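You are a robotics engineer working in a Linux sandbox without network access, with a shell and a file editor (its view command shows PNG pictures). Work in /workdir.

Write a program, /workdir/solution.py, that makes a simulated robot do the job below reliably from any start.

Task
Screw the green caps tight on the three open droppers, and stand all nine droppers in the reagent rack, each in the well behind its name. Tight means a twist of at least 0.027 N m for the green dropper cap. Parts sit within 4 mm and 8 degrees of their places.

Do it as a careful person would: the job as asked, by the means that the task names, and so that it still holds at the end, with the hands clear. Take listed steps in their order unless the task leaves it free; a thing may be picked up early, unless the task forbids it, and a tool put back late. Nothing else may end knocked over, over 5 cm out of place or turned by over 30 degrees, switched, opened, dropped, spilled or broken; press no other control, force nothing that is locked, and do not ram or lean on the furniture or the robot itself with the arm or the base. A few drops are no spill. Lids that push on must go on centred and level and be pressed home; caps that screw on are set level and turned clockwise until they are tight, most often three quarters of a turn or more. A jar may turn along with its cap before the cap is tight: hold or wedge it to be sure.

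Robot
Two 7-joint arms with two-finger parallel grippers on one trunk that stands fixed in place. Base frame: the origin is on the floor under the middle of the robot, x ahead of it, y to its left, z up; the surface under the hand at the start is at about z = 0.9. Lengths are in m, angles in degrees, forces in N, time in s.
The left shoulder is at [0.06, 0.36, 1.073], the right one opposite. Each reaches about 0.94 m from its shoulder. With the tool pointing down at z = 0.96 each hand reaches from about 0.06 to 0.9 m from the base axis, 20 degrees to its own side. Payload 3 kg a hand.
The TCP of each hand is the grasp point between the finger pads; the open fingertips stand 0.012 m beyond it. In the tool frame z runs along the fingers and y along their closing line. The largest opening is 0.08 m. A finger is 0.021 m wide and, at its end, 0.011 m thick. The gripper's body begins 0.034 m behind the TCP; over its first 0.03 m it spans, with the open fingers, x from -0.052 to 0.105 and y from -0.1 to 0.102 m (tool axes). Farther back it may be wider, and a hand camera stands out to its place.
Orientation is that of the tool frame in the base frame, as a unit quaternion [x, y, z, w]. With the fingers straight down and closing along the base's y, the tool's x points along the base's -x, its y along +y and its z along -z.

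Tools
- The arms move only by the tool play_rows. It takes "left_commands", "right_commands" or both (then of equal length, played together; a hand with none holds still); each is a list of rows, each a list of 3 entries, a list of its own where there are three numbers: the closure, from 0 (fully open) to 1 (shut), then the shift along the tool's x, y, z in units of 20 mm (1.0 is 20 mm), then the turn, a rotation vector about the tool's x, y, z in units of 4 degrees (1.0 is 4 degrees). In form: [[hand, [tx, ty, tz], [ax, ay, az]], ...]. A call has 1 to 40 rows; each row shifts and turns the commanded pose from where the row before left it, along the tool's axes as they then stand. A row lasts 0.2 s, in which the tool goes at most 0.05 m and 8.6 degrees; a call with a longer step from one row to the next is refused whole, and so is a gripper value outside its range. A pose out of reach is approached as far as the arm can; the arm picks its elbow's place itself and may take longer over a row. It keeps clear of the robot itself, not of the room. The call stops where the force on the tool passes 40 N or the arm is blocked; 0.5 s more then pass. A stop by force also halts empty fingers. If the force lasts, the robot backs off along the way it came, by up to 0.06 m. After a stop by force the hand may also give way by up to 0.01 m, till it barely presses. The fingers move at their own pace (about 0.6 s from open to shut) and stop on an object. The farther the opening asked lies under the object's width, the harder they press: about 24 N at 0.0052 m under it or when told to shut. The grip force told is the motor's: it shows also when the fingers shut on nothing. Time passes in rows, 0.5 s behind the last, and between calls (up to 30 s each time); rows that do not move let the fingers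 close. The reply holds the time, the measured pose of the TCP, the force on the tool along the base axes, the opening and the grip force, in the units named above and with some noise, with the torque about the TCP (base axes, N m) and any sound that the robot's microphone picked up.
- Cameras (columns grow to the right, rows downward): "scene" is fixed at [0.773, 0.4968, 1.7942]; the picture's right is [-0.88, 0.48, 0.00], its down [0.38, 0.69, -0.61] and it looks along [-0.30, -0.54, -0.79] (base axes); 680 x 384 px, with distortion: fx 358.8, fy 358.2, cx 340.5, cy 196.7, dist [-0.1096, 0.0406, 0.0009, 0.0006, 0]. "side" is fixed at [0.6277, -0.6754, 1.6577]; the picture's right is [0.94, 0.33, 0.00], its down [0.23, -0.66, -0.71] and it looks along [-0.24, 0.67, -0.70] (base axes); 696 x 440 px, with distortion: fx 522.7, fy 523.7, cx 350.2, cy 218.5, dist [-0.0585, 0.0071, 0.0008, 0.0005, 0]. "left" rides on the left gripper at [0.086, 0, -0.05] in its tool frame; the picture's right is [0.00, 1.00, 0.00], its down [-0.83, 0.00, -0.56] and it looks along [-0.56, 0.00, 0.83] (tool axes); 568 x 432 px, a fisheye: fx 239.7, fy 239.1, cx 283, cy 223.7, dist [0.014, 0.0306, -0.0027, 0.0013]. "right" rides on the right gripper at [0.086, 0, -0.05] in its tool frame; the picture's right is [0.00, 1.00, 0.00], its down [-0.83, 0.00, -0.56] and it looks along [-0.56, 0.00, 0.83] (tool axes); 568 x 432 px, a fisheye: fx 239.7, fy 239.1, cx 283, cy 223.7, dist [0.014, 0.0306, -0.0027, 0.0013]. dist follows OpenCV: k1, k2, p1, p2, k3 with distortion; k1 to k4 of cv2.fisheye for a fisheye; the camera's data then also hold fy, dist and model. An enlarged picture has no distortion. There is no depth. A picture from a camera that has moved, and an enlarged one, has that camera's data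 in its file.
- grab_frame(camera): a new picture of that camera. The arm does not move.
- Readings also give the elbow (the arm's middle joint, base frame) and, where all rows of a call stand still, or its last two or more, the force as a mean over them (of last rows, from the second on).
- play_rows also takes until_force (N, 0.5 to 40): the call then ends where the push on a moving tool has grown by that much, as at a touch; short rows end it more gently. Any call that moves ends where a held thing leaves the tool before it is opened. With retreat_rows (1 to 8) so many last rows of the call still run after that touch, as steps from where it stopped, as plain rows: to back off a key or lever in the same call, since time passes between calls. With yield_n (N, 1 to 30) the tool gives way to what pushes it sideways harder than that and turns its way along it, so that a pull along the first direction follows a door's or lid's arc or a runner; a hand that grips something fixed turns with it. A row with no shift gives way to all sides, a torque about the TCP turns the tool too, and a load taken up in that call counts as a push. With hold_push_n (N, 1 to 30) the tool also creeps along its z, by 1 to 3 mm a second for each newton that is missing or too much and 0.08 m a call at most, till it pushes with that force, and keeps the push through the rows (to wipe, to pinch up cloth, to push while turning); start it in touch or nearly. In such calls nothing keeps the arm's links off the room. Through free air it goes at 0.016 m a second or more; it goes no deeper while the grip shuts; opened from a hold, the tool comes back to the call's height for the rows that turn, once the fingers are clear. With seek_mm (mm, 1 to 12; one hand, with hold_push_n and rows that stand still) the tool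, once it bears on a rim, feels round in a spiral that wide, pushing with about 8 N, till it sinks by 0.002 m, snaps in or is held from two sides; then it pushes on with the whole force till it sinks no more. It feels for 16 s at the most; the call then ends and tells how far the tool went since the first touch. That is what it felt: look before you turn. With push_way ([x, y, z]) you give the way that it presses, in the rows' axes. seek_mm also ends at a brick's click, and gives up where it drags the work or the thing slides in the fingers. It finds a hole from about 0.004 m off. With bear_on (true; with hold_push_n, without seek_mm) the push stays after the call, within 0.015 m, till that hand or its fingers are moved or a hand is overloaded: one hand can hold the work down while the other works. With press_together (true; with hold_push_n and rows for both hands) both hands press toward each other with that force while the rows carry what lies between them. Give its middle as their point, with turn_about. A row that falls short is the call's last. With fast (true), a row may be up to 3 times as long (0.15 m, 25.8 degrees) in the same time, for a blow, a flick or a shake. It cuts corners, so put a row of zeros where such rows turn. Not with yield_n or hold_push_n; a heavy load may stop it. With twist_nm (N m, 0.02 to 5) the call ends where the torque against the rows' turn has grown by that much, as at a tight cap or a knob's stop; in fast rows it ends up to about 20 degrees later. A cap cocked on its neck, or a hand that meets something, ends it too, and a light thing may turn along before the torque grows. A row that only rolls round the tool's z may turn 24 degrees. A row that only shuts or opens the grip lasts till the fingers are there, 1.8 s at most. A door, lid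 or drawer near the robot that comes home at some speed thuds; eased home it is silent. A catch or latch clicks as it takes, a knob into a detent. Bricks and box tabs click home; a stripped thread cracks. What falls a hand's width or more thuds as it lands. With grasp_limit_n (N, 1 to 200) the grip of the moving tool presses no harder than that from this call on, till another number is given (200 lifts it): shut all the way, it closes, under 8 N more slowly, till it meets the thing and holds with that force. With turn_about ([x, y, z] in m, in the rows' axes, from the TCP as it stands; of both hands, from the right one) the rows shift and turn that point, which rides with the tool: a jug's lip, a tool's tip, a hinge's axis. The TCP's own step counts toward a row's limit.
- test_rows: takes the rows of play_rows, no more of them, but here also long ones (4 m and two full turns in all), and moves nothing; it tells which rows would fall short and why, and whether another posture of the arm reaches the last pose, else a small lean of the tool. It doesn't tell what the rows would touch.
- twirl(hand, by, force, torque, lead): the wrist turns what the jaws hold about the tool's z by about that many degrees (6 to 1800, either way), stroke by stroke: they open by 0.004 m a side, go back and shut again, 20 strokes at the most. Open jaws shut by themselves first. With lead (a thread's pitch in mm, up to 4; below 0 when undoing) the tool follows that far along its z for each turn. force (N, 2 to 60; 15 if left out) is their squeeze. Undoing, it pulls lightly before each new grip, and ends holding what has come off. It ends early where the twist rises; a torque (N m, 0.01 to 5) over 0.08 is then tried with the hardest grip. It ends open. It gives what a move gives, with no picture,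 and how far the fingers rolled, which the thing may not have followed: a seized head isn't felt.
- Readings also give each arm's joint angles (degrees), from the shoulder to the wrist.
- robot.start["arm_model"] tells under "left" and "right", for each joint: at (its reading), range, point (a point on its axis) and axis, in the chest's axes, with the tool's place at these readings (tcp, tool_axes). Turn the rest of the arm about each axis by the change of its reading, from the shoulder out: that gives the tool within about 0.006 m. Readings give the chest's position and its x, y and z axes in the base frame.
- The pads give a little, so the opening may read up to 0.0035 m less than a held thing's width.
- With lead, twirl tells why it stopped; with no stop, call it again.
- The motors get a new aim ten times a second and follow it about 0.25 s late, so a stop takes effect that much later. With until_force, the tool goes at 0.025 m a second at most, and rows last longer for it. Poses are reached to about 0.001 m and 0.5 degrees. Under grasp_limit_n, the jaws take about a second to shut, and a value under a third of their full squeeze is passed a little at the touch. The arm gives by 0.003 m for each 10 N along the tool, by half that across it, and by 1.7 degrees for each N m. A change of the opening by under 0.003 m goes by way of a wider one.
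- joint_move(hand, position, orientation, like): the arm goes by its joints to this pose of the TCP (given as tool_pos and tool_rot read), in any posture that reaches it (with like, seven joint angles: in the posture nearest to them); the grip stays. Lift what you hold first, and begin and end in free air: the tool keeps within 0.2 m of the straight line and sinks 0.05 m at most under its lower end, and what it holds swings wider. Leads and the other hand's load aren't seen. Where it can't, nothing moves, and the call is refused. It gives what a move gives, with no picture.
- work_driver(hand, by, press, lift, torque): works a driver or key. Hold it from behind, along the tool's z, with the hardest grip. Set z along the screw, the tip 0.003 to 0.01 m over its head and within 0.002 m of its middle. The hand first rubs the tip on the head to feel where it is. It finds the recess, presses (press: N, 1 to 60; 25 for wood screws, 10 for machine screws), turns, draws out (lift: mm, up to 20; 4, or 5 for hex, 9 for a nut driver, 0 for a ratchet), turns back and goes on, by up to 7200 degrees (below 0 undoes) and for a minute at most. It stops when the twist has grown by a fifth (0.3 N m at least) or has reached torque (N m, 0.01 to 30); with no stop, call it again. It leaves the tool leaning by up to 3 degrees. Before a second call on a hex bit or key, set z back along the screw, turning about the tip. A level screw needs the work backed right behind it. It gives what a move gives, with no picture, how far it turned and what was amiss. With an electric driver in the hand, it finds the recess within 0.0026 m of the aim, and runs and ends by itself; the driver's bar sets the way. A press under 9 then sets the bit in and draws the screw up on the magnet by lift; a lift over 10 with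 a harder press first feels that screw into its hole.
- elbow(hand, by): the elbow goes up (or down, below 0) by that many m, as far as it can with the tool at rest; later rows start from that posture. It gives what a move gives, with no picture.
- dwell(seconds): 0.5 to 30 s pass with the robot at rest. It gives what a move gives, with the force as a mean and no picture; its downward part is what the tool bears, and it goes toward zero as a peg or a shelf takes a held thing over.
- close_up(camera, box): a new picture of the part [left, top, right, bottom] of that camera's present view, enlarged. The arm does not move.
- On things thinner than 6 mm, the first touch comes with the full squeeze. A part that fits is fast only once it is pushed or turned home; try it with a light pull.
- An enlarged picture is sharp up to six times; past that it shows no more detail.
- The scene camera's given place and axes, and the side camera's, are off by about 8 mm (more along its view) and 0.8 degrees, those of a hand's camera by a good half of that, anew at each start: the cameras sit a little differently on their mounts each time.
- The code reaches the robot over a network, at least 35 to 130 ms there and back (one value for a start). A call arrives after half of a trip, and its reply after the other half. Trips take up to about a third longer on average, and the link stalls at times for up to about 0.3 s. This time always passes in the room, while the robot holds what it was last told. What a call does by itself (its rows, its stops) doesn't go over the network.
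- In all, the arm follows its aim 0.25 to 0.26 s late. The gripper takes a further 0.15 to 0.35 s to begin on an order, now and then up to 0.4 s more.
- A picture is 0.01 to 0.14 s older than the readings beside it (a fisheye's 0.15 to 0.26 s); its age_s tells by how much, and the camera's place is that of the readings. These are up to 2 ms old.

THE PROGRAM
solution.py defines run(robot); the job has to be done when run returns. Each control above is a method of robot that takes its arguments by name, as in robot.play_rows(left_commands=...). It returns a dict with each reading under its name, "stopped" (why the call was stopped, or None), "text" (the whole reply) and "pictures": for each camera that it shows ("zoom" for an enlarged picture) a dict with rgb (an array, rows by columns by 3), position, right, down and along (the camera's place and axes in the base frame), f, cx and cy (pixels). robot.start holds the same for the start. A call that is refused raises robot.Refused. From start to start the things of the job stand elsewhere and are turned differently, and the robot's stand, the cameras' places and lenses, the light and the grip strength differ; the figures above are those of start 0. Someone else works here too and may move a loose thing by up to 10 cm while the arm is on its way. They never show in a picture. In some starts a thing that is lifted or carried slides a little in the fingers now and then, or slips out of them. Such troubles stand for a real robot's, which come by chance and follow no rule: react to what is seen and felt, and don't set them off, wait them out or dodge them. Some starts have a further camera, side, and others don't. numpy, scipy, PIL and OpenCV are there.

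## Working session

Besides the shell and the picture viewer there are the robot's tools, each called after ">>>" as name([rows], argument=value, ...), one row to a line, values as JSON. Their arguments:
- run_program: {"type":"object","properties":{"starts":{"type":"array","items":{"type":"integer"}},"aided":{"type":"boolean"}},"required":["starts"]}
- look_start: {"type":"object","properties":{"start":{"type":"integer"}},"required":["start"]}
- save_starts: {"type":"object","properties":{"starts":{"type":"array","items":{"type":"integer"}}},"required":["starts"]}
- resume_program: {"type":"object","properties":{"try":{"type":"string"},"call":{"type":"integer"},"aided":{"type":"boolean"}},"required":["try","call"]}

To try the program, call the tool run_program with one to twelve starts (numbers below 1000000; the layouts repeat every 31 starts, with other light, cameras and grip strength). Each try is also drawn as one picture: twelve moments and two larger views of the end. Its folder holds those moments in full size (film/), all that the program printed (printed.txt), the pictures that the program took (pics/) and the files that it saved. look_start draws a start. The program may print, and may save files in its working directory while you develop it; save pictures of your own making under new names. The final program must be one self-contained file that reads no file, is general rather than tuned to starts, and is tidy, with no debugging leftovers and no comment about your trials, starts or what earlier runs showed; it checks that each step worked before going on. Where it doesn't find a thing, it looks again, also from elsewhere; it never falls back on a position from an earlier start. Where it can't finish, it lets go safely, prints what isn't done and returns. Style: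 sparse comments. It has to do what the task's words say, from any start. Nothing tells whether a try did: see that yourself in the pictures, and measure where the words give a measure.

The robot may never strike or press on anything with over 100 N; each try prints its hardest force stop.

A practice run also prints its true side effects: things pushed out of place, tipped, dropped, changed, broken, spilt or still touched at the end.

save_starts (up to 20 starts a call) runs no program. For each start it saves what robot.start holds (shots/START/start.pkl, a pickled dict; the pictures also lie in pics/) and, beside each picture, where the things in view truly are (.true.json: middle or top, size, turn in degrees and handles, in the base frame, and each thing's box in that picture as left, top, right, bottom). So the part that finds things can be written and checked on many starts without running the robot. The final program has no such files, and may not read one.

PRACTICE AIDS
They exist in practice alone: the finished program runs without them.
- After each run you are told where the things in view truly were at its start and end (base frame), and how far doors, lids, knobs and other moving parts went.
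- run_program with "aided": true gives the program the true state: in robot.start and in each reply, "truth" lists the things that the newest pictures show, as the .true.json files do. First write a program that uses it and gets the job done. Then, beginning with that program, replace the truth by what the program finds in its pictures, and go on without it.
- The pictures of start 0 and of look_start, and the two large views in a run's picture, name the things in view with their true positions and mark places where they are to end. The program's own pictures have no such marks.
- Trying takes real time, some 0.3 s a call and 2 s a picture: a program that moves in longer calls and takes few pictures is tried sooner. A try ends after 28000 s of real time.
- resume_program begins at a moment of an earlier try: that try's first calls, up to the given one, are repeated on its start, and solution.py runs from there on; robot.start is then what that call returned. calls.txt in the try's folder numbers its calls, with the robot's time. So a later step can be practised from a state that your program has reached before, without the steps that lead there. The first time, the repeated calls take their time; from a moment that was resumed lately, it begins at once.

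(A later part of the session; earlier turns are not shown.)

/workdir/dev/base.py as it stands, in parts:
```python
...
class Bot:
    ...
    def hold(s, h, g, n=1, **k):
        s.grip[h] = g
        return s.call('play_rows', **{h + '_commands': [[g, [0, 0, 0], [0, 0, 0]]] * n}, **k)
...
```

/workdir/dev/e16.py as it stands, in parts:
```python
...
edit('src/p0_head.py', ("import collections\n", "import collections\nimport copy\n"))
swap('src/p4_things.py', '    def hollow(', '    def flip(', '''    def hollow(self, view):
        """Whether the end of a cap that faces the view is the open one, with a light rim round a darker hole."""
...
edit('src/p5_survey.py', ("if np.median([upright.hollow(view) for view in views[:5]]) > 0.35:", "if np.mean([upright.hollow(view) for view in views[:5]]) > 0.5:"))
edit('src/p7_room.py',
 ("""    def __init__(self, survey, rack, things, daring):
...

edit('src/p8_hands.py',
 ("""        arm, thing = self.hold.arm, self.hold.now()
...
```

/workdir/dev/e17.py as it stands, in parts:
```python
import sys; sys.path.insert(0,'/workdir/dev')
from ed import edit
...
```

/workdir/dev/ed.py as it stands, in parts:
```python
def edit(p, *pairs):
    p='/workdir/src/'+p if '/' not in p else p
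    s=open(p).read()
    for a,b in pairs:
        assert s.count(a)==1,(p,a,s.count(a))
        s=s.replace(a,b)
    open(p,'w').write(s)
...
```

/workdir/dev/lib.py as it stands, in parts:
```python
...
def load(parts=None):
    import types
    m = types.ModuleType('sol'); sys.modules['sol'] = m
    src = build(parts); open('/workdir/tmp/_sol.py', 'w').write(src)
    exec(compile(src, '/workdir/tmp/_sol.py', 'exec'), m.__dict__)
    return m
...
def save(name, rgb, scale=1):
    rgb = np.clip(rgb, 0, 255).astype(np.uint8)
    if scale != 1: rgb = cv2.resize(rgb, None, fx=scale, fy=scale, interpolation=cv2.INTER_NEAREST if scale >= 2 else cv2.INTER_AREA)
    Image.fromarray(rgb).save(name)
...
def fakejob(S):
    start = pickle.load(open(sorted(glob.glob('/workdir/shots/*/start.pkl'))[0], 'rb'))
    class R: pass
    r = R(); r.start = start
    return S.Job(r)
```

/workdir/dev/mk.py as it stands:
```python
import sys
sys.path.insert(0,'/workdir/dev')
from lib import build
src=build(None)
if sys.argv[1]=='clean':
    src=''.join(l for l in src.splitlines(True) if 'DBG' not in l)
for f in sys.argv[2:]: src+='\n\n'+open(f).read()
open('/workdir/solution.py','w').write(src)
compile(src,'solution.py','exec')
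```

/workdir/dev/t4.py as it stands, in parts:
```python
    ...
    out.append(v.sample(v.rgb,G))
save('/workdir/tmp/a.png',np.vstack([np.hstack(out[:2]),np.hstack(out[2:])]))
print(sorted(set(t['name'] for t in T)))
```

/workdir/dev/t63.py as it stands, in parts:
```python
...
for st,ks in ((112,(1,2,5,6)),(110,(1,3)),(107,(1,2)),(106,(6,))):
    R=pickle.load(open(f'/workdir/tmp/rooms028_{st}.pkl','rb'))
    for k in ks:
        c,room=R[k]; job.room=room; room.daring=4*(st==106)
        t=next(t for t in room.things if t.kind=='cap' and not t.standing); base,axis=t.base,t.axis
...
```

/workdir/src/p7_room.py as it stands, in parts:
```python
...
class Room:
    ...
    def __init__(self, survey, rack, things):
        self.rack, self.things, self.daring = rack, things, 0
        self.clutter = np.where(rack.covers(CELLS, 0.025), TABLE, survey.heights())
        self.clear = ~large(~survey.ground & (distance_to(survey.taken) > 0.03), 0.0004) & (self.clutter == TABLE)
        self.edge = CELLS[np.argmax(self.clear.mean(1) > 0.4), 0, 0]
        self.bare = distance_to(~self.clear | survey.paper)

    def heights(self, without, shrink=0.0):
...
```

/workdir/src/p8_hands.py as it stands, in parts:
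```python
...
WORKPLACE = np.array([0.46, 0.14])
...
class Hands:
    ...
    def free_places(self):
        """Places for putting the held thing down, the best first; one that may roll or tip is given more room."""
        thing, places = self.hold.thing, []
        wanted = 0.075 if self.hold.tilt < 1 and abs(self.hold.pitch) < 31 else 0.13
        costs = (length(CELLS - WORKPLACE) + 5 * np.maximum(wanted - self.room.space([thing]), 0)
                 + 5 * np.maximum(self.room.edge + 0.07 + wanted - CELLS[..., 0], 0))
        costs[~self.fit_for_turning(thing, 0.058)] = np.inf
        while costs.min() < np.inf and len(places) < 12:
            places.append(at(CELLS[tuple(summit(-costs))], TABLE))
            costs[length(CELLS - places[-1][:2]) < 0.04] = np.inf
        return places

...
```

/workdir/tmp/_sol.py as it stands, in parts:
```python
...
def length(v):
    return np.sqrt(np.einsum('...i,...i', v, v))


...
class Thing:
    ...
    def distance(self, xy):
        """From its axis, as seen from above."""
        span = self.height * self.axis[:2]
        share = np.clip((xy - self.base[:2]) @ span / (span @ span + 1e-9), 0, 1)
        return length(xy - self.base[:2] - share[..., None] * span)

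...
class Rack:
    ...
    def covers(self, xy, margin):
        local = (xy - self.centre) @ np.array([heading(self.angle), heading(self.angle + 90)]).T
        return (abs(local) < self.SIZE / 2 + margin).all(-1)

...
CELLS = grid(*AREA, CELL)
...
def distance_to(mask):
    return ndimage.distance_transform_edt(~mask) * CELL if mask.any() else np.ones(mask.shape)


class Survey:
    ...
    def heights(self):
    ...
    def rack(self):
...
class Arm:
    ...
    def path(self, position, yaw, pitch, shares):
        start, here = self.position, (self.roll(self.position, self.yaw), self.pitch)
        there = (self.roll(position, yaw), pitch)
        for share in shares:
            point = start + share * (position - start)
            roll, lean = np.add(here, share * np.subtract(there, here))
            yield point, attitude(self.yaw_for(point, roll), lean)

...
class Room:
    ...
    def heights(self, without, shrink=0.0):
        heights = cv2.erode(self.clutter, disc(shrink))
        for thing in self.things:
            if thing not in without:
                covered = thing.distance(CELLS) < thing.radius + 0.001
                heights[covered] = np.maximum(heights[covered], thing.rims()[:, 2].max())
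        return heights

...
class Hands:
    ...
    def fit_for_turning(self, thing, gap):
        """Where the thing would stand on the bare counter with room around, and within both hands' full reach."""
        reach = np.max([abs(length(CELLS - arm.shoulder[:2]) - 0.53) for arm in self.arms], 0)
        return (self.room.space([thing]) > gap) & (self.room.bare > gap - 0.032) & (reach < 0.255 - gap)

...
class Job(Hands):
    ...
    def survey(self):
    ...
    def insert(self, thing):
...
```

```bash
cd /workdir; cat src/p4* src/p5*
```

```text
NAMES = {'THIOSULFATE': 'green', 'ALKALINITY DYE': 'green', 'ACID TITRANT': 'green',
         'DPD BUFFER': 'yellow', 'DPD DYE': 'yellow', 'PHENOL RED': 'red',
         'CALCIUM BUFFER': 'blue', 'CALCIUM DYE': 'blue', 'EDTA TITRANT': 'blue'}
HUES = {'green': (-0.68, 0.74, -0.06), 'yellow': (0.47, 0.34, -0.81),
        'blue': (-0.68, -0.04, 0.73), 'red': (0.82, -0.39, -0.42)}
BODY_RADIUS, CAP_RADIUS, RIM_HEIGHT = 0.0135, 0.0106, 0.0583
BODY = [('side', BODY_RADIUS, 0.008, BODY_RADIUS, 0.038), ('side', 0.012, 0.040, 0.012, 0.048),
        ('ring', BODY_RADIUS, 0.0411), ('ring', BODY_RADIUS, 0.0078)]
NECK = [('side', 0.0079, 0.059, 0.0079, 0.065), ('side', 0.0033, 0.0735, 0.0024, 0.0785),
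        ('ring', 0.008, 0.0599), ('top', 0.008, 0.066), ('top', 0.002, 0.0802)]
LETTER_WIDTHS = {'I': 12, 'M': 56, 'E': 32, 'F': 31, 'L': 32, 'T': 37, 'A': 46, 'Y': 46, ' ': 12}


def cap_shape(rim):
    return [('side', CAP_RADIUS, rim + 0.002, CAP_RADIUS, rim + 0.024),
            ('ring' if rim else 'foot', CAP_RADIUS, rim + 0.0003), ('top', 0.0103, rim + 0.0263)]


def directions(*elevations):
    """Unit vectors about 15 degrees apart."""
    return np.vstack([lifted(across * heading(np.linspace(0, 360, int(24 * across) + 1, endpoint=False)).T, up)
                      for across, up in heading(np.array(elevations)).T])


def poses_through(points, height, axes):
    """Bases and axes of all poses that have `height` at one of the points."""
    return (points[:, None] - height * axes).reshape(-1, 3), np.tile(axes, (len(points), 1))


def chroma(tones):
    return tones @ np.float32(np.eye(3) - 1 / 3)


def has_hue(tones, colour, least=0.3):
    along = tones @ np.float32(HUES[colour])
    return (along > least) & (along > 0.95 * length(chroma(tones)))


def lettering(text, width, height=None):
    """The text as it would be printed, dark on light."""
    parts = []
    for letter in text:
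        canvas = np.zeros((120, 120), np.uint8)
        cv2.putText(canvas, '-' if letter == ' ' else letter, (10, 100), cv2.FONT_HERSHEY_SIMPLEX, 3, 255, 9)
        x, y, w, h = cv2.boundingRect(canvas)
        glyph = cv2.resize(canvas[y:y + h, x:x + w], (LETTER_WIDTHS.get(letter, 42), 81)) * (letter != ' ')
        parts.append(np.pad(glyph, ((0, 0), (2 if letter in 'AYT' else 7 if letter == 'I' else 5,) * 2)))
    line = np.hstack(parts)[:, 4:-4].astype(np.float32)
    line = cv2.resize(line, (width, height or round(width * 81 / line.shape[1])), interpolation=cv2.INTER_AREA)
    return -band_pass(np.pad(line, 12), 1.0, 5)[10:-10, 10:-10]


def likeness(rgb, prints):
    image = band_pass(np.log(grey(rgb) + 10), 0.7, 5)
    return max(cv2.matchTemplate(image, print_, cv2.TM_CCOEFF_NORMED).max() for print_ in prints)


class Thing:
    """A loose 'cap', an 'open' dropper or a 'capped' one; `axis` points from its foot to its top."""
    # shape, height, radius, height of the usual grip
    KINDS = {'cap': (cap_shape(0), 0.027, CAP_RADIUS, 0.0185),
             'open': (BODY + NECK, 0.081, BODY_RADIUS, 0.05),
             'capped': (BODY + cap_shape(RIM_HEIGHT), 0.085, BODY_RADIUS, 0.069)}

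    def __init__(self, kind, colour, base, axis=UP):
        self.colour, self.base, self.axis = colour, base, axis
        self.name, self.side, self.tight, self.score = None, 0.0, colour != 'green', 0.0
        self.become(kind)

    def become(self, kind):
        self.kind = kind
        self.shape, self.height, self.radius, self.grip_height = self.KINDS[kind]

    def __str__(self):
        noun = 'cap' if self.kind == 'cap' else f'{self.kind} dropper'
        return f'{(self.name or self.colour).lower()} {noun} at ({self.middle[0]:.3f}, {self.middle[1]:.3f})'

    @property
    def plumb(self):
        return abs(self.axis[2]) > 0.99

    @property
    def standing(self):
        return self.axis[2] > 0.99

    @property
    def middle(self):
        return self.point(self.height / 2)

    @property
    def level(self):
        return abs(self.axis[2]) < 0.1

    def point(self, height):
        return self.base + height * self.axis

    def spine(self):
        return self.base + np.outer(np.linspace(0.008, self.height - 0.008, 7), self.axis)

    def grip(self, height):
        """Where the TCP goes to take it at that height; the fingertips stay above what it rests on."""
        point = self.point(height)
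        return at(point, max(point[2], self.rims()[:, 2].min() + 0.0185))

    def opening(self, height, skew):
        width = 2 * CAP_RADIUS if self.kind == 'cap' or height > 0.06 else 0.026
        cos, sin = heading(abs(skew))
        return (width + 0.021 * sin) / cos + 0.012

    def grips(self):
        """Heights and skews at which the fingers can take it; in closing they turn it by the skew."""
        if self.plumb:
            return [(self.grip_height, 0), (self.grip_height + 0.005, 0)]
        end = 0.055 if self.kind == 'open' else self.height
        return [(height, skew) for height in (self.grip_height, 0.045, 0.03, 0.014) for skew in (0, -20, 20, -40, 40)
                if height <= self.grip_height and 0.0006 * abs(skew) <= min(height, end - height)]

    def rims(self):
        """Points round its foot and round its top."""
        across = unit(np.cross(self.axis, [0.6, 0.8, 0] if self.plumb else UP))
        ring = self.radius * heading(np.arange(0, 360, 45)).T @ [across, np.cross(self.axis, across)]
        return np.vstack([self.base + ring, self.point(self.height) + ring])

    def distance(self, xy):
        """From its axis, as seen from above."""
        span = self.height * self.axis[:2]
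        share = np.clip((xy - self.base[:2]) @ span / (span @ span + 1e-9), 0, 1)
        return length(xy - self.base[:2] - share[..., None] * span)

    def locate(self, views, within=0.005):
        self.base, self.axis, self.score = fit(views, self.shape, self.base, self.axis, [(within, 0, 0), (0, within, 0)],
                                               [] if self.plumb else [0.17 * UP], self.height / 2)

    def try_poses(self, views, bases, axes):
        scores = match(views, self.shape, bases, axes, 0.003)
        self.base, self.axis, self.score = bases[np.argmax(scores)], axes[np.argmax(scores)], scores.max()

    def tones(self, view, points):
        return np.log(view.sample(view.rgb, points) + 8.0) - np.median(np.log(view.rgb[::4, ::4] + 8.0), (0, 1))

    def coloured(self, view):
        """How much of the cap's place shows the cap's colour."""
        return has_hue(self.tones(view, self.point(self.height - 0.0135) + 0.0047 * lattice((1, 1, 1))), self.colour).mean()

    def hollow(self, view):
        """Whether the end of a cap that faces the view is the open one, with a light rim round a darker hole."""
        rim = self.rims().reshape(2, -1, 3)[int(self.faces(view))]
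        inner, outer = self.tones(view, rim.mean(0) + np.multiply.outer((0.65, 0.86), rim - rim.mean(0)))[..., 1]
        print('DBG hollow', np.percentile(outer - inner, 35).round(2)) if view.fisheye is None else 0
        return np.percentile(outer - inner, 35) > 0.1

    def faces(self, view):
        return (view.eye - self.middle) @ self.axis > 0

    def flip(self):
        self.base, self.axis = self.point(self.height), -self.axis

    def surface(self, heights, azimuths):
        rings = BODY_RADIUS * heading(azimuths).T
        return self.base + lifted(np.broadcast_to(rings, (len(heights),) + rings.shape), heights[:, None])

    def read(self, view, names):
        """The name that the label shows to this view, if it is beyond doubt."""
        facing = bearing(view.eye - self.base)
        label = view.sample(view.rgb, self.surface(np.arange(0.0365, 0.0245, -0.00015), facing + np.arange(-85, 85, 0.637)))
        scores = sorted((likeness(label, [lettering(name, width) for width in (134, 137, 140, 143)]), name) for name in names)
        print('DBG read', [(round(float(s), 2), n) for s, n in scores])
        return scores[-1][1] if scores[-1][0] > max([0.55] + [score + 0.17 for score, _ in scores[:-1]]) else None

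    def label_side(self, views):
        """The azimuth of the label's coloured band, and how well that fits the views."""
        azimuths = np.arange(0, 360, 4.0)
        marks, weights = np.zeros(len(azimuths)), np.zeros(len(azimuths))
        for view in views:
            weight = np.maximum(heading(azimuths).T @ unit((view.eye - self.base)[:2]) - 0.4, 0)
            band, paper = (np.log(view.sample(view.rgb, self.surface(np.array(heights), azimuths)) + 8.0)
                           for heights in ((0.0352, 0.0372, 0.0392), (0.009, 0.014, 0.028)))
            tint = chroma(band.mean(0) - paper.mean(0)) @ np.float32(HUES[self.colour])
            marks += weight * np.clip(tint, 0, 0.25)
            weights += weight
        marks /= weights + 0.2
        within = abs(wrap(azimuths - azimuths[:, None])) < 70
        fits = ndimage.gaussian_filter1d(within @ marks / within.sum(1) - ~within @ marks / (~within).sum(1), 3, mode='wrap')
        return azimuths[np.argmax(fits)], fits.max()


class Rack:
    """The rack's own x points from the names to their wells."""
    TOP, FLOOR, SIZE = 0.93, 0.907, np.array([0.132, 0.292])
    WELLS = np.array([(0.042, 0.057 * (2 - k)) for k in range(5)] + [(-0.020, 0.057 * (1.5 - k)) for k in range(4)])
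    LABEL, LABEL_SIZE = np.array([-0.0323, 0]), np.array([0.0194, 0.0526])

    def __init__(self, centre, angle):
        self.centre, self.angle = centre, angle
        self.names = None

    def points(self, local, turn=0.0):
        angle = self.angle + turn
        return lifted(self.centre + local @ np.array([heading(angle), heading(angle + 90)]), self.TOP)

    def covers(self, xy, margin):
        local = (xy - self.centre) @ np.array([heading(self.angle), heading(self.angle + 90)]).T
        return (abs(local) < self.SIZE / 2 + margin).all(-1)

    def bears(self, bases, axes):
        """In which poses a dropper rests on the rack or the counter without being inside them."""
        points = bases + np.multiply.outer((0.0, 0.04, 0.08), axes)
        bottoms = points[..., 2] - 0.012 * length(axes[:, :2])
        tops = np.where(self.covers(points[..., :2], 0), self.TOP, TABLE)
        in_well = length(points[..., None, :2] - self.points(self.WELLS)[:, :2]).min(-1) < 0.01
        floors = np.where(in_well & (axes[:, 2] > 0.7), self.FLOOR, tops)
        return ((bottoms - floors).min(0) > -0.004) & ((bottoms - tops).min(0) < 0.006)

    def register(self, views, step, reach, turns):
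        """Moves the rack onto its white labels in the pictures; tells how well they match."""
        local = grid(-self.SIZE / 2 - reach, self.SIZE / 2 + reach, step)
        edge = round(reach / step)
        offsets = local[edge:-edge, edge:-edge, None] - self.WELLS - self.LABEL
        model = np.clip((self.LABEL_SIZE / 2 - abs(offsets)) / step + 0.5, 0, 1).prod(-1).sum(-1).astype(np.float32)
        scores = []
        for turn in turns:
            points = self.points(local, turn)
            plans = [np.where(view.shows(points), view.sample(view.rgb, points).min(-1), np.nan) for view in views]
            plan = median(np.array(plans, np.float32))
            low, high = np.nanpercentile(plan, (35, 92)) if np.isfinite(plan).any() else (0, 0)
            plan = np.nan_to_num(np.clip((plan - low) / (high - low + 1) * 2 - 0.5, 0, 1), nan=0.2).astype(np.float32)
            scores.append(cv2.matchTemplate(band_pass(plan, 1, 5), band_pass(model, 1, 5), cv2.TM_CCOEFF_NORMED))
        scores = np.array(scores)
        index, *shift = peak_offset(scores, summit(scores))
        self.angle += np.interp(index, np.arange(len(turns)), turns)
        self.centre = self.points((np.array(shift) - edge) * step)[:2]
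        return scores.max()

    def well(self, name):
        return self.points(self.WELLS[self.names.index(name)])

    def read(self, view, index):
        """How well each name matches the label before this well."""
        local = self.WELLS[index] + self.LABEL - grid((-0.0115, -0.028), (0.0115, 0.028), 0.0003)
        label = view.sample(view.rgb, self.points(local))
        scores = []
        for name in NAMES:
            words = name.split()
            lines = [label] if len(words) == 1 else [label[:45], label[-45:]]
            sizes = [[(min(round(len(word) * height * aspect), 160), height) for height in (13, 15, 17, 19)
                      for aspect in (0.88, 0.94, 1.0, 1.06, 1.12)] for word in words]
            scores.append(np.mean([likeness(line, [lettering(word, *size) for size in options])
                                   for line, word, options in zip(lines, words, sizes)]))
        return scores


CELL = 0.002
CELLS = grid(*AREA, CELL)


def local_mean(image, weights, sigma):
    def smooth(part):
        small = cv2.resize(part.astype(np.float32), None, fx=0.25, fy=0.25, interpolation=cv2.INTER_AREA)
        return cv2.resize(blur(small, sigma / 4), part.shape[1::-1])
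    return smooth(np.nan_to_num(image) * weights[..., None]) / (smooth(weights)[..., None] + 1e-4)


def median(stack):
    """The median along the first axis of all that isn't NaN."""
    count = (~np.isnan(stack)).sum(0, keepdims=True)
    ordered = np.sort(stack, 0)
    return sum(np.take_along_axis(ordered, k, 0)[0] for k in ((count - 1) // 2, count // 2)) / 2


def cell_of(xy):
    index = np.clip(np.round((np.asarray(xy)[..., :2] - AREA[0]) / CELL), 0, np.array(CELLS.shape[:2]) - 1).astype(int)
    return index[..., 0], index[..., 1]


def peaks(image, least, apart):
    tops = (image == ndimage.maximum_filter(image, int(2 * apart / CELL) + 1)) & (image > least)
    labels, count = ndimage.label(tops, np.ones((3, 3)))
    return [AREA[0] + CELL * np.array(c) for c in ndimage.center_of_mass(tops, labels, range(1, count + 1))]


def large(mask, area):
    labels = ndimage.label(mask)[0]
    return mask & (np.bincount(labels.ravel())[labels] * CELL ** 2 > area)


def distance_to(mask):
    return ndimage.distance_transform_edt(~mask) * CELL if mask.any() else np.ones(mask.shape)


class Survey:
    """What many views tell together: where the counter is bare, and what stands on it."""

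    def __init__(self, views):
        self.views = views
        ground = lifted(CELLS, TABLE)
        self.seen = np.array([view.shows(ground) & (length(CELLS - view.eye[:2]) < 0.55) for view in views])
        self.tones = np.array([blur(np.log(view.sample(blur(view.rgb, 0.5), ground) + 8), 0.8) for view in views])
        self.tones[~self.seen] = np.nan
        for tones, seen in zip(self.tones, self.seen):
            tones -= np.median(tones[seen][::7], 0)
        for _ in range(2):
            plan = median(self.tones)
            for tones, seen in zip(self.tones, self.seen):
                tones -= np.median((tones - plan)[seen][::7], 0)
                tones -= local_mean(tones - plan, abs(tones - plan).max(-1) < 0.15, 20)
        self.plan = plan = np.nan_to_num(median(self.tones))
        change = np.array([blur(np.minimum(abs(c.mean(-1)) + 2 * abs(chroma(c)).max(-1), 0.4), 0.7)
                           for c in np.nan_to_num(self.tones - plan)])
        count = self.seen.sum(0)
        flat = (((change < 0.07) & self.seen).sum(0) > 0.35 * count) & (count >= 3) & (abs(chroma(plan)).max(-1) < 0.12)
        light = (plan - local_mean(plan, flat & (abs(plan.mean(-1)) < 0.25), 40)).mean(-1)
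        self.paper = ndimage.binary_fill_holes(large(flat & (light > 0.25), 0.01))
        self.ground = flat & (light > -0.45) & ((light < 0.16) | (distance_to(self.paper) < 0.007))
        self.ground = ndimage.binary_opening(self.ground, iterations=2)
        self.filled = np.where(self.ground, np.clip((change - 0.05) / 0.1, 0, 1), 1)
        self.hues = {colour: has_hue(np.nan_to_num(self.tones), colour) for colour in HUES}
        self.dark = distance_to(large(ndimage.binary_opening(light < -0.5, iterations=3), 0.002)) < 0.01
        self.dark = ndimage.binary_fill_holes(self.dark)
        self.broad = large(distance_to(distance_to(self.ground) > 0.026) < 0.028, 0.012)
        self.telling = self.seen & ~self.broad
        self.taken = np.zeros_like(self.broad)

    def count(self, marks, z):
        """Sums what the views have marked on the counter along their rays through the level z."""
        total = 0
        for view, mark in zip(self.views, marks):
            scale = (view.eye[2] - TABLE) / (view.eye[2] - z)
            i, j = (view.eye[:2] - AREA[0]) / CELL * (1 - scale)
            total = total + cv2.warpAffine(mark.astype(np.float32), np.array([[scale, 0, j], [0, scale, i]]),
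                                           mark.shape[1::-1], flags=cv2.INTER_LINEAR | cv2.WARP_INVERSE_MAP)
        return total

    def hue_share(self, colour, z):
        return self.count(self.hues[colour], z) / np.maximum(self.count(self.seen, z), 3)

    def solid_share(self, z):
        rays = self.count(self.telling, z)
        return (self.count(self.filled * self.telling, z) + 0.69 * np.maximum(3 - rays, 0)) / np.maximum(rays, 3)

    def explain(self, thing):
        """Rays that meet a known thing tell nothing of others."""
        self.taken |= thing.distance(CELLS) < 0.02
        for view, telling in zip(self.views, self.telling):
            ball = thing.radius * 1.25 * unit(np.indices((3, 3, 2)).reshape(3, -1).T - [1, 1, 0.5])
            points = np.vstack([thing.point(height) + ball for height in (0.004, thing.height - 0.006)])
            shadow = view.eye + (points - view.eye) * (view.eye[2] - TABLE) / (view.eye[2] - points[:, 2:])
            corners = cv2.convexHull(((shadow[:, :2] - AREA[0]) / CELL)[:, ::-1].round().astype(np.int32))
            cv2.fillConvexPoly(telling.view(np.uint8), corners, 0)

    def nearest(self, point, count):
        views = [view for view in self.views if view.shows(point + np.outer([-0.04, 0.04], UP)).all()]
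        return sorted(views, key=lambda view: length(view.eye - point))[:count]

    def heights(self):
        levels = np.arange(TABLE + 0.005, 1.09, 0.005)
        sums = np.cumsum([self.solid_share(z) - 0.68 for z in levels], 0)
        heights = np.where((sums.max(0) > 0.3) | self.broad, levels[sums.argmax(0)], TABLE)
        heights[self.taken] = TABLE
        # Low fringes round the known things are their shadows.
        sure = large((heights > TABLE) & (distance_to(self.taken) > np.where(heights > 0.955, 0.012, 0.03)), 0.0002)
        heights[distance_to(sure) > 0.012] = TABLE
        # Even colour stops the rays without being tall: so the sponge, dark things and the floor beyond the edge.
        sponge = ndimage.binary_opening(self.plan @ np.float32([-0.3, 1, -0.7]) > 0.16, np.ones((7, 7)))
        sponge = distance_to(large(sponge, 0.004))
        heights = np.where(sponge < 0.025, np.where(sponge < 0.003, 0.936, TABLE), heights)
        heights[(distance_to(self.taken) < 0.03) & ~large(heights > TABLE, 0.0002)] = TABLE
        tall = (heights > 1.04) & (distance_to(self.dark) > 0.015) & (CELLS[..., 0] > AREA[0][0] + 0.13)
        tall = ndimage.binary_opening(tall, iterations=4)
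        return np.where(distance_to(tall) < 0.008, heights, np.minimum(heights, 0.996))

    def rack(self):
        blue = ndimage.binary_closing(self.hue_share('blue', Rack.TOP) > 0.4, iterations=8)
        labels, count = ndimage.label(large(blue, 0.012))
        best, best_score = None, 0.35
        for label in range(1, count + 1):
            centre, sides, angle = cv2.minAreaRect(CELLS[labels == label].astype(np.float32))
            views = self.nearest(at(centre, Rack.TOP), 3)
            for flip in (0, 180) if views else ():
                rack = Rack(np.array(centre), angle + 90 * (sides[0] > sides[1]) + flip)
                score = rack.register(views, 0.002, 0.04, np.arange(-10, 11, 2))
                if score > best_score:
                    best, best_score = rack, score
                    rack.register(views, 0.001, 0.005, np.arange(-2, 2.1, 0.5))
        return best

    def floor(self, xy):
        return at(xy, TABLE + 0.001 * self.paper[cell_of(xy)])

    def standing(self, kind, colour, marks, least):
        """Things of this kind fitted to the peaks of the marks."""
        for xy in peaks(marks, least, 0.015):
            thing = Thing(kind, colour, self.floor(xy))
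            views = self.nearest(thing.point(0.04), 6)
            if len(views) > 2:
                thing.locate(views)
                thing.score *= marks[cell_of(xy)]
                yield thing

    def capped_droppers(self, colour):
        marks = blur(self.hue_share(colour, 0.972), 2) * ~self.broad
        return [thing for thing in self.standing('capped', colour, marks, 0.6) if thing.score > 0.4]

    def caps(self):
        found = []
        for xy in peaks(blur(self.hue_share('green', 0.912), 2) * ~self.taken, 0.6, 0.015):
            views = self.nearest(at(xy, 0.93), 8)
            if len(views) > 1:
                upright, lying = Thing('cap', 'green', self.floor(xy)), Thing('cap', 'green', None)
                upright.locate(views)
                middles = self.floor(xy) + CAP_RADIUS * UP + 0.003 * lattice((1, 1, 0))
                lying.try_poses(views, *poses_through(middles, 0.0135, directions(0)[:13]))
                lying.locate(views, 0.002)
                if np.mean([upright.hollow(view) for view in views[:5]]) > 0.5:
                    upright.flip()
                found.append(max(upright, lying, key=lambda thing: thing.score))
        return [thing for thing in found if thing.score > 0.45]

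    def open_droppers(self):
        body = blur(np.mean([self.solid_share(z) for z in (0.92, 0.935, 0.95, 0.96)], 0), 2.5)
        above = blur(self.solid_share(0.99), 4)
        found = list(self.standing('open', 'green', body * ~(self.broad | self.dark | self.taken), 0.75))
        for thing in found:
            around = body[cell_of(thing.base[:2] + 0.026 * heading(np.arange(0, 360, 10)).T)]
            band = thing.label_side(self.nearest(thing.point(0.04), 12))[1]
            thing.score += (2 * min(band, 0.05) - 0.4 * max(above[cell_of(thing.base)] - 0.4, 0)
                            - 0.5 * max(np.median(around) - 0.5, 0))
        return [thing for thing in found if thing.score > 0.35]

    def solid_body(self, thing):
        points = [thing.point(height) for height in (0.01, 0.025, 0.04)]
        return np.mean([blur(self.solid_share(point[2]), 1.5)[cell_of(point)] for point in points])

    def fallen_open(self, free):
        """Open droppers that lie in the free area."""
        solid = blur(self.solid_share(TABLE + BODY_RADIUS) * free, 1.5)
        found = []
        for xy in peaks(blur(solid, 4) * ~(self.taken | self.broad), 0.8, 0.025):
            thing, views = Thing('open', 'green', None), self.nearest(at(xy, 0.93), 6)
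            bases, axes = poses_through(self.floor(xy) + BODY_RADIUS * UP + 0.003 * lattice((5, 5, 0)), 0.028, directions(0))
            filled = np.mean([solid[cell_of(bases + height * axes + side * np.cross(axes, UP))] for height, side in
                              ((0.004, -0.008), (0.004, 0.008), (0.042, -0.008), (0.042, 0.008), (0.055, 0), (0.064, 0))], 0)
            if len(views) > 2:
                thing.try_poses(views, bases[filled > filled.max() - 0.1], axes[filled > filled.max() - 0.1])
                thing.locate(views, 0.002)
                thing.score += filled.max() - 0.85
                print('DBG fallen', thing, round(filled.max(), 2), round(thing.score, 2), round(bearing(thing.axis)))
                found.append(thing)
        return [thing for thing in found if thing.score > 0.28]

    def strays(self, colour, rack, free):
        """Capped droppers in the free area in any pose: lying, leaning, on the rack or in a well."""
        marked = self.hues[colour]
        if colour == 'blue':
            # The caps are of a stronger blue than the rack's top, and lighter than its shady parts.
            top = np.median(self.plan[rack.covers(CELLS, 0) & has_hue(self.plan, colour)], 0)
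            tones = np.nan_to_num(self.tones)
            marked = has_hue(tones, colour, top @ HUES[colour] + 0.08) & (tones[..., 2] > top[2] - 0.15)
        levels = np.arange(0.912, 1.005, 0.005)
        marks = np.array([blur(self.count(marked, z) / np.maximum(self.count(self.seen, z), 3), 2.5) for z in levels])
        found = []
        for xy in peaks(marks.max(0) * free, 0.5, 0.015):
            column = marks[(slice(None), *cell_of(xy))]
            cap = at(xy, np.median(levels[column > column.max() - 0.05]))
            thing, views = Thing('capped', colour, None), self.nearest(cap, 6)
            centres = cap + lattice((1, 1, 2)) * [0.003, 0.003, 0.004]
            bases, axes = poses_through(centres, 0.0715, directions(*range(-30, 91, 15)))
            resting = rack.bears(bases, axes)
            if len(views) > 2 and resting.any():
                thing.try_poses(views, bases[resting], axes[resting])
                self.refine(thing, views, rack)
                print('DBG stray', thing, round(column.max(), 2), round(thing.score, 2), round(self.solid_body(thing), 2), thing.middle[2].round(3), thing.axis.round(2), rack.bears(thing.base[None], thing.axis[None])) if thing.score > 0.45 else 0
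                if thing.score > 0.45 and self.solid_body(thing) > 0.6 and rack.bears(thing.base[None], thing.axis[None]).all():
                    thing.score *= column.max() * (0.85 if 0.1 < abs(thing.axis[2]) < 0.99 else 1)
                    found.append(thing)
        return [thing for thing in found if thing.score > 0.3]

    def refine(self, thing, views, rack):
        """Finds the exact pose of a dropper; one that is about upright or level rests on what is under it."""
        for _ in range(2):
            across = unit(np.cross(thing.axis, UP + [0.001, 0, 0]))
            for tilt in (across, np.cross(thing.axis, across)):
                thing.base, thing.axis, _ = fit(views, thing.shape, thing.base, thing.axis,
                                                [0.003 * thing.axis, 0.002 * np.cross(tilt, thing.axis)], [0.15 * tilt], 0.05)
        middle, floors = thing.middle, np.array([TABLE, Rack.TOP, Rack.FLOOR] if rack.covers(thing.middle[:2], 0) else [TABLE])
        if thing.standing:
            thing.base, thing.axis = at(middle, floors[np.argmin(abs(floors - thing.base[2]))]), UP
        elif abs(thing.axis[2]) < 0.08:
            thing.axis = unit(at(thing.axis, 0))
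            thing.base = at(middle, max(middle[2], TABLE + BODY_RADIUS)) - thing.height / 2 * thing.axis
        thing.locate(views, 0.002)

    def shows_racked(self, thing):
        """Whether the dropper's cap is in its place, and its well doesn't look like a dark hole."""
        well, circle = at(thing.base, Rack.TOP), lifted(heading(np.arange(0, 360, 15)).T, 0.0)
        views = self.nearest(well, 4)
        depths = [np.log(np.median(view.sample(view.rgb[..., 2].copy(), well + 0.0175 * circle)) + 8.0)
                  - np.log(np.percentile(view.sample(view.rgb.max(-1), well + 0.009 * circle), 80) + 8.0) for view in views]
        print('DBG racked', thing, np.round(depths, 2), np.round([thing.coloured(view) for view in views], 2))
        return bool(views) and np.median(depths) < 0.35 and np.median([thing.coloured(view) for view in views]) > 0.5

    def accept(self, candidates, count):
        chosen = []
        for thing in sorted(candidates, key=lambda thing: -thing.score):
            if len(chosen) < count and not self.taken[cell_of(thing.middle)]:
                self.explain(thing)
                chosen.append(thing)
        return chosen

    def things(self, rack, racked, free):
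        """The loose caps and droppers, given the racked ones; fallen ones are sought in the free area."""
        def missing(colour):
            return list(NAMES.values()).count(colour) - sum(thing.colour == colour for thing in racked + droppers)

        droppers, caps, upright = [], [], []
        for colour in HUES:
            droppers += self.accept(self.capped_droppers(colour), missing(colour))
        if missing('green'):
            caps = self.accept(self.caps(), missing('green'))
            upright = self.open_droppers()
            droppers += self.accept([thing for thing in upright if free[cell_of(thing.base)]], missing('green'))
        for thing in racked + droppers:
            free = free & (thing.distance(CELLS) > 0.017)
        for colour in sorted(HUES, key='green'.__eq__):
            if missing(colour) and free.any():
                fallen = self.strays(colour, rack, free) + (self.fallen_open(free) if colour == 'green' else [])
                droppers += self.accept(fallen, missing(colour))
        droppers += self.accept(upright, missing('green'))
        for thing in racked + [thing for thing in droppers if thing.standing]:
            thing.side = thing.label_side(self.nearest(thing.point(0.04), 12))[0]
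        capped = [thing.point(0.0715) for thing in droppers if thing.kind == 'capped']
        return droppers + [cap for cap in caps if all(length(cap.middle - point) > 0.012 for point in capped)]
```

```bash
cd /workdir; export MALLOC_TRIM_THRESHOLD_=2000000000 MALLOC_MMAP_THRESHOLD_=2000000000; time python3 dev/t63.py; cat dev/ed.py; cat dev/lg.sh dev/rec.sh
```

```text
112 64 0 l 0>0 tilt 90 at [0.47 0.24] yaw 30 (5.0s) ; l -50>30 tilt 10 at [0.47 0.03] yaw 22 (2.8s)
112 64 1 l 15>-50 tilt 25 at [0.47 0.24] yaw 15 (2.6s)
112 117 0 l 20>-50 tilt 20 at [0.47 0.03] yaw -128 (2.6s)
112 117 1 l 0>0 tilt 90 at [0.48 0.24] yaw 30 (4.4s) ; l -50>30 tilt 10 at [0.47 0.03] yaw 30 (2.9s)
112 277 0 l -50>30 tilt 100 at [0.44 0.26] yaw 68 (3.4s) ; l -50>30 tilt 10 at [0.47 0.04] yaw 30 (2.1s)
112 326 0 r 30>30 tilt 90 at [0.44 0.26] yaw 68 (3.4s) ; l -50>30 tilt 10 at [0.47 0.03] yaw 30 (2.8s)
112 326 1 r 30>-50 tilt 10 at [0.48 0.24] yaw 142 (2.0s)
110 130 0 l 25>-50 tilt 15 at [0.42 0.01] yaw -112 (2.4s)
110 130 1 l 0>0 tilt 90 at [0.42 0.01] yaw 15 (3.7s) ; r 30>-50 tilt 10 at [0.42 0.01] yaw 142 (2.6s)
110 238 0 l -50>30 tilt 100 at [ 0.41 -0.  ] yaw -135 (3.3s) ; l -45>30 tilt 15 at [0.44 0.01] yaw -68 (1.9s)
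107 229 0 l -50>30 tilt 100 at [0.51 0.19] yaw -142 (2.2s) ; l -35>-35 tilt 90 at [0.51 0.19] yaw 38 (2.6s) ; l -35>-35 tilt 90 at [0.51 0.19] yaw 38 (2.2s) ; l -35>-35 tilt 90 at [0.51 0.19] yaw 38 (2.4s)
107 286 0 l -50>30 tilt 10 at [0.51 0.19] yaw -165 (2.3s)
107 286 1 l -45>-45 tilt 90 at [0.51 0.19] yaw 38 (2.0s) ; l -35>-35 tilt 90 at [0.51 0.19] yaw 38 (2.1s) ; l -35>-35 tilt 90 at [0.51 0.19] yaw 38 (2.5s) ; l -35>-35 tilt 90 at [0.51 0.19] yaw 38 (2.0s)
106 378 0 l 30>-50 tilt 10 at [0.51 0.21] yaw -22 (2.9s)
106 378 1 l 30>30 tilt 90 at [0.51 0.21] yaw -120 (3.0s) ; l -35>-35 tilt 90 at [0.51 0.21] yaw 45 (2.6s) ; r 15>-50 tilt 25 at [0.51 0.07] yaw -8 (2.5s)
H 0.28 H 0.27 H 0.17 H 0.14 H 0.21 H 0.2 H 0.22 H 0.23 H 0.24 H 0.13 H 0.15 C -0.01 C 0.01 C -0.01 C 0.0 C -0.01 C -0.0 H 0.46 H 0.39 H 0.45 H 0.42 H 0.42 C 0.01 C -0.01 C -0.02 C -0.01 C -0.02 C -0.01 C -0.01 H 0.27 H 0.25 H 0.26 C 0.01 C 0.0 C 0.0 C 0.0 C 0.01 C -0.04 H 0.19 H 0.16 H 0.23 C -0.03 C -0.02 C -0.02 def edit(p, *pairs):
    p='/workdir/src/'+p if '/' not in p else p
    s=open(p).read()
    for a,b in pairs:
        assert s.count(a)==1,(p,a,s.count(a))
        s=s.replace(a,b)
    open(p,'w').write(s)
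def between(p,a,b):
    s=open('/workdir/src/'+p).read(); i=s.index(a)
    return s[i:s.index(b,i)] if b else s[i:]
#!/bin/bash
# lg.sh run start from to
awk -F/ -v a=${3:-0} -v b=${4:-99999} '$1>=a && $1<=b' runs/$1_start$2/log.txt | sed 's/DBG //; s/stopped in row/row/; s/; the commanded pose is now the measured one//; s/(left hand): the torque grew by the amount asked/TQ/;s/(right hand): the torque grew by the amount asked/TQ/; s/ dropper at / /g; s/green /g./g' | cut -c1-${5:-170}
#!/bin/bash
# rec.sh run start from to : recovery view
bash dev/lg.sh $1 $2 ${3:-0} ${4:-99999} 2000 | grep -vE "racked |stray |fallen |settle|survey begins|register|insert |  tilt|calib|heard| read | side " | python3 -c "
import sys,re
for l in sys.stdin:
    l=l.rstrip()
    if ' survey [' in l:
        items=re.findall(r\"'([^']*\([^']*)'\",l); l=l.split()[0]+' survey n=%d '%len(items)+'; '.join(i for i in items if '[' in i)
    print(re.sub(r' +',' ',l)[:${5:-150}])
"
real	2m4.313s
user	2m1.528s
sys	0m0.421s
```

```bash
cd /workdir; export MALLOC_TRIM_THRESHOLD_=2000000000 MALLOC_MMAP_THRESHOLD_=2000000000; cat > dev/t64.py <<'E'
import sys; sys.path.insert(0,'/workdir/dev')
from lib import *
S=load(); P=print; S.print=lambda *a:None
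job=fakejob(S)
ims=[]
for st,k in ((107,1),(112,1),(110,1),(106,6)):
    R=pickle.load(open(f'/workdir/tmp/rooms028_{st}.pkl','rb'))
    c,room=R[k]; job.room=room
    t=next(t for t in room.things if t.kind=='cap' and not t.standing)
    h=room.heights([])
    im=np.repeat(((h-0.9)/0.15*255).clip(0,255)[...,None],3,-1)
    im[room.rack.covers(S.CELLS,0)]=(60,60,200)
    im[~room.clear&(h<=0.9)]=(70,40,0)
    im[room.clear&(room.bare==0)]=(80,80,0)
    im[job.fit_for_turning(t,0.058)]=(0,140,0)
    im[t.distance(S.CELLS)<0.011]=(255,0,0)
    ims.append(im[::-1,::-1])
    P(st,room.edge,S.AREA)
save('tmp/a.png',np.vstack([np.hstack(ims[:2]),np.hstack(ims[2:])]))
E
python3 dev/t64.py
```

```text
107 0.27 (array([ 0.22, -0.6 ]), array([1.  , 0.62]))
112 0.272 (array([ 0.22, -0.6 ]), array([1.  , 0.62]))
110 0.222 (array([ 0.22, -0.6 ]), array([1.  , 0.62]))
106 0.272 (array([ 0.22, -0.6 ]), array([1.  , 0.62]))
```

View /workdir/tmp/a.png

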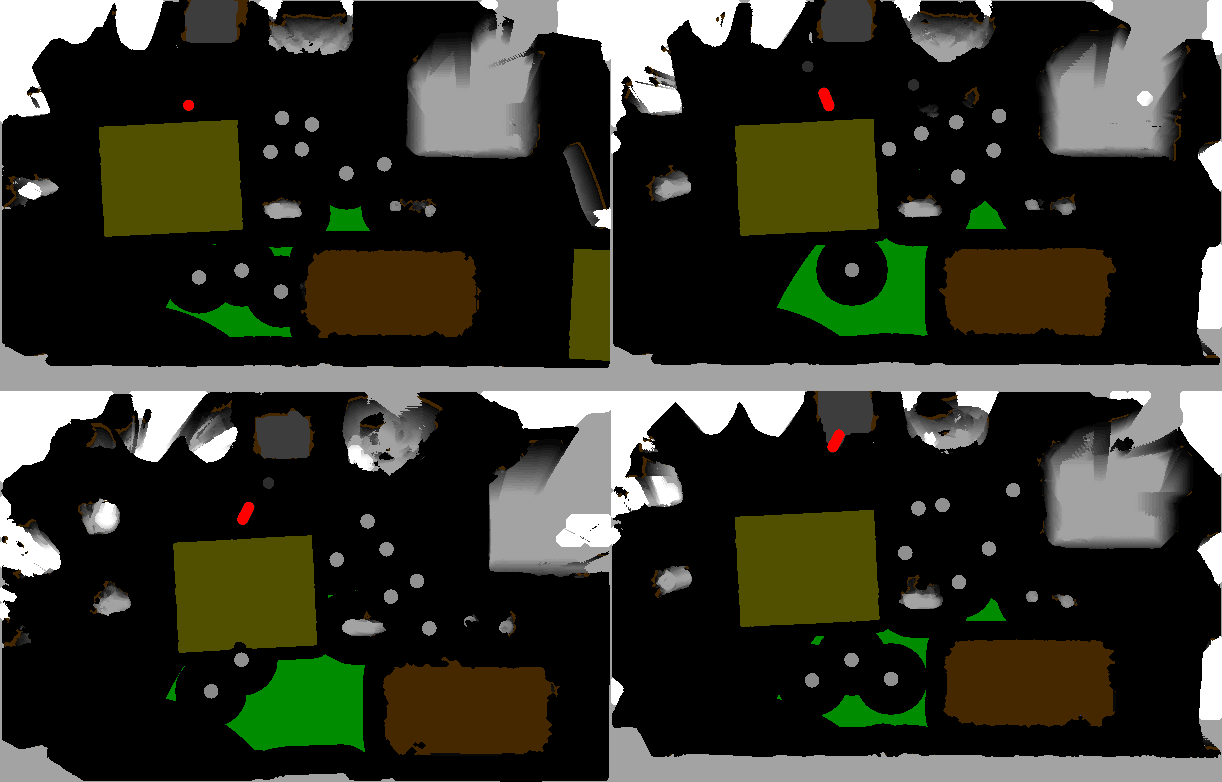

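```bash
cd /workdir; export MALLOC_TRIM_THRESHOLD_=2000000000 MALLOC_MMAP_THRESHOLD_=2000000000; cp -r src tmp/src_pre029; python3 - <<'E'
import sys; sys.path.insert(0,'dev')
from ed import edit
edit('p7_room.py',("""        self.bare = distance_to(~self.clear | survey.paper)
""","""        self.bare, self.papered = distance_to(~self.clear | survey.paper), distance_to(~survey.paper)
"""))
edit('p8_hands.py',("""        thing, places = self.hold.thing, []
        wanted = 0.075 if self.hold.tilt < 1 and abs(self.hold.pitch) < 31 else 0.13
        costs = (length(CELLS - WORKPLACE) + 5 * np.maximum(wanted - self.room.space([thing]), 0)
                 + 5 * np.maximum(self.room.edge + 0.07 + wanted - CELLS[..., 0], 0))
        costs[~self.fit_for_turning(thing, 0.058)] = np.inf
""","""        thing, places = self.hold.thing, []
        space, wanted = self.room.space([thing]), 0.075 if self.hold.tilt < 1 and abs(self.hold.pitch) < 31 else 0.13
        costs = (length(CELLS - WORKPLACE) + 5 * np.maximum(wanted - space, 0)
                 + 5 * np.maximum(self.room.edge + 0.07 + wanted - CELLS[..., 0], 0))
        on_paper = (thing.kind == 'cap') & (self.room.papered > 0.04) & (space > 0.058) & (length(CELLS - WORKPLACE) < 0.3)
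        costs[~(self.fit_for_turning(thing, 0.058) | on_paper)] = np.inf
"""))
edit('p4_things.py',("return np.percentile(outer - inner, 35) > 0.1","return np.percentile(outer - inner, 35) > 0.08"))
E
sed -i 's/c,room=R\[k\]; job.room=room;/c,room=R[k]; job.room=room; room.papered=S.distance_to(~S.large(room.clear\&(room.bare==0),0.01));/' dev/t63.py; time python3 dev/t63.py | head -20
```

```text
112 64 0 l 0>0 tilt 90 at [0.58 0.21] yaw -120 (3.3s) ; r 30>-50 tilt 10 at [0.58 0.25] yaw 165 (2.3s)
112 64 1 l 15>-50 tilt 25 at [0.58 0.25] yaw -105 (2.1s)
112 117 0 l 20>-50 tilt 20 at [0.58 0.24] yaw -105 (2.0s)
112 117 1 l 0>0 tilt 90 at [0.58 0.2 ] yaw -120 (5.5s) ; r 30>-50 tilt 10 at [0.58 0.24] yaw 165 (2.1s)
112 277 0 l -50>30 tilt 100 at [0.59 0.17] yaw -8 (2.5s) ; l 30>-50 tilt 10 at [0.58 0.26] yaw -165 (1.6s)
112 326 0 r 30>30 tilt 90 at [0.58 0.2 ] yaw 112 (1.7s) ; l 30>-50 tilt 10 at [0.58 0.2 ] yaw -68 (1.5s)
112 326 1 r 30>-50 tilt 10 at [0.58 0.24] yaw 158 (1.3s)
110 130 0 l 25>-50 tilt 15 at [0.42 0.01] yaw -112 (1.4s)
110 130 1 l 0>0 tilt 90 at [0.42 0.01] yaw 15 (2.4s) ; r 30>-50 tilt 10 at [0.42 0.01] yaw 142 (1.3s)
110 238 0 l -50>30 tilt 100 at [0.44 0.01] yaw 165 (1.9s) ; r 30>-50 tilt 10 at [0.56 0.23] yaw 150 (1.3s)
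107 229 0 l -50>30 tilt 100 at [0.59 0.26] yaw -90 (2.8s) ; r 30>-50 tilt 10 at [0.59 0.22] yaw 150 (1.2s)
107 286 0 l -50>30 tilt 10 at [0.59 0.22] yaw -30 (1.4s)
107 286 1 l -45>-45 tilt 90 at [0.59 0.26] yaw -15 (2.6s) ; l 30>-50 tilt 10 at [0.59 0.22] yaw -22 (1.4s)
106 378 0 l 30>-50 tilt 10 at [0.58 0.22] yaw -30 (2.0s)
106 378 1 l 30>30 tilt 90 at [0.58 0.22] yaw -30 (3.9s) ; l -50>30 tilt 10 at [0.58 0.22] yaw -30 (1.8s)
H 0.28 H 0.27 H 0.17 H 0.14 H 0.21 H 0.2 H 0.22 H 0.23 H 0.24 H 0.13 H 0.15 C -0.01 C 0.01 C -0.01 C 0.0 C -0.01 C -0.0 H 0.46 H 0.39 H 0.45 H 0.42 H 0.42 C 0.01 C -0.01 C -0.02 C -0.01 C -0.02 C -0.01 C -0.01 H 0.27 H 0.25 H 0.26 C 0.01 C 0.0 C 0.0 C 0.0 C 0.01 C -0.04 H 0.19 H 0.16 H 0.23 C -0.03 C -0.02 C -0.02 
real	1m16.441s
user	1m16.440s
sys	0m0.167s
```

```bash
cd /workdir; python3 dev/mk.py all dev/drop2.py dev/spy.py
```

```text
(no output)
```

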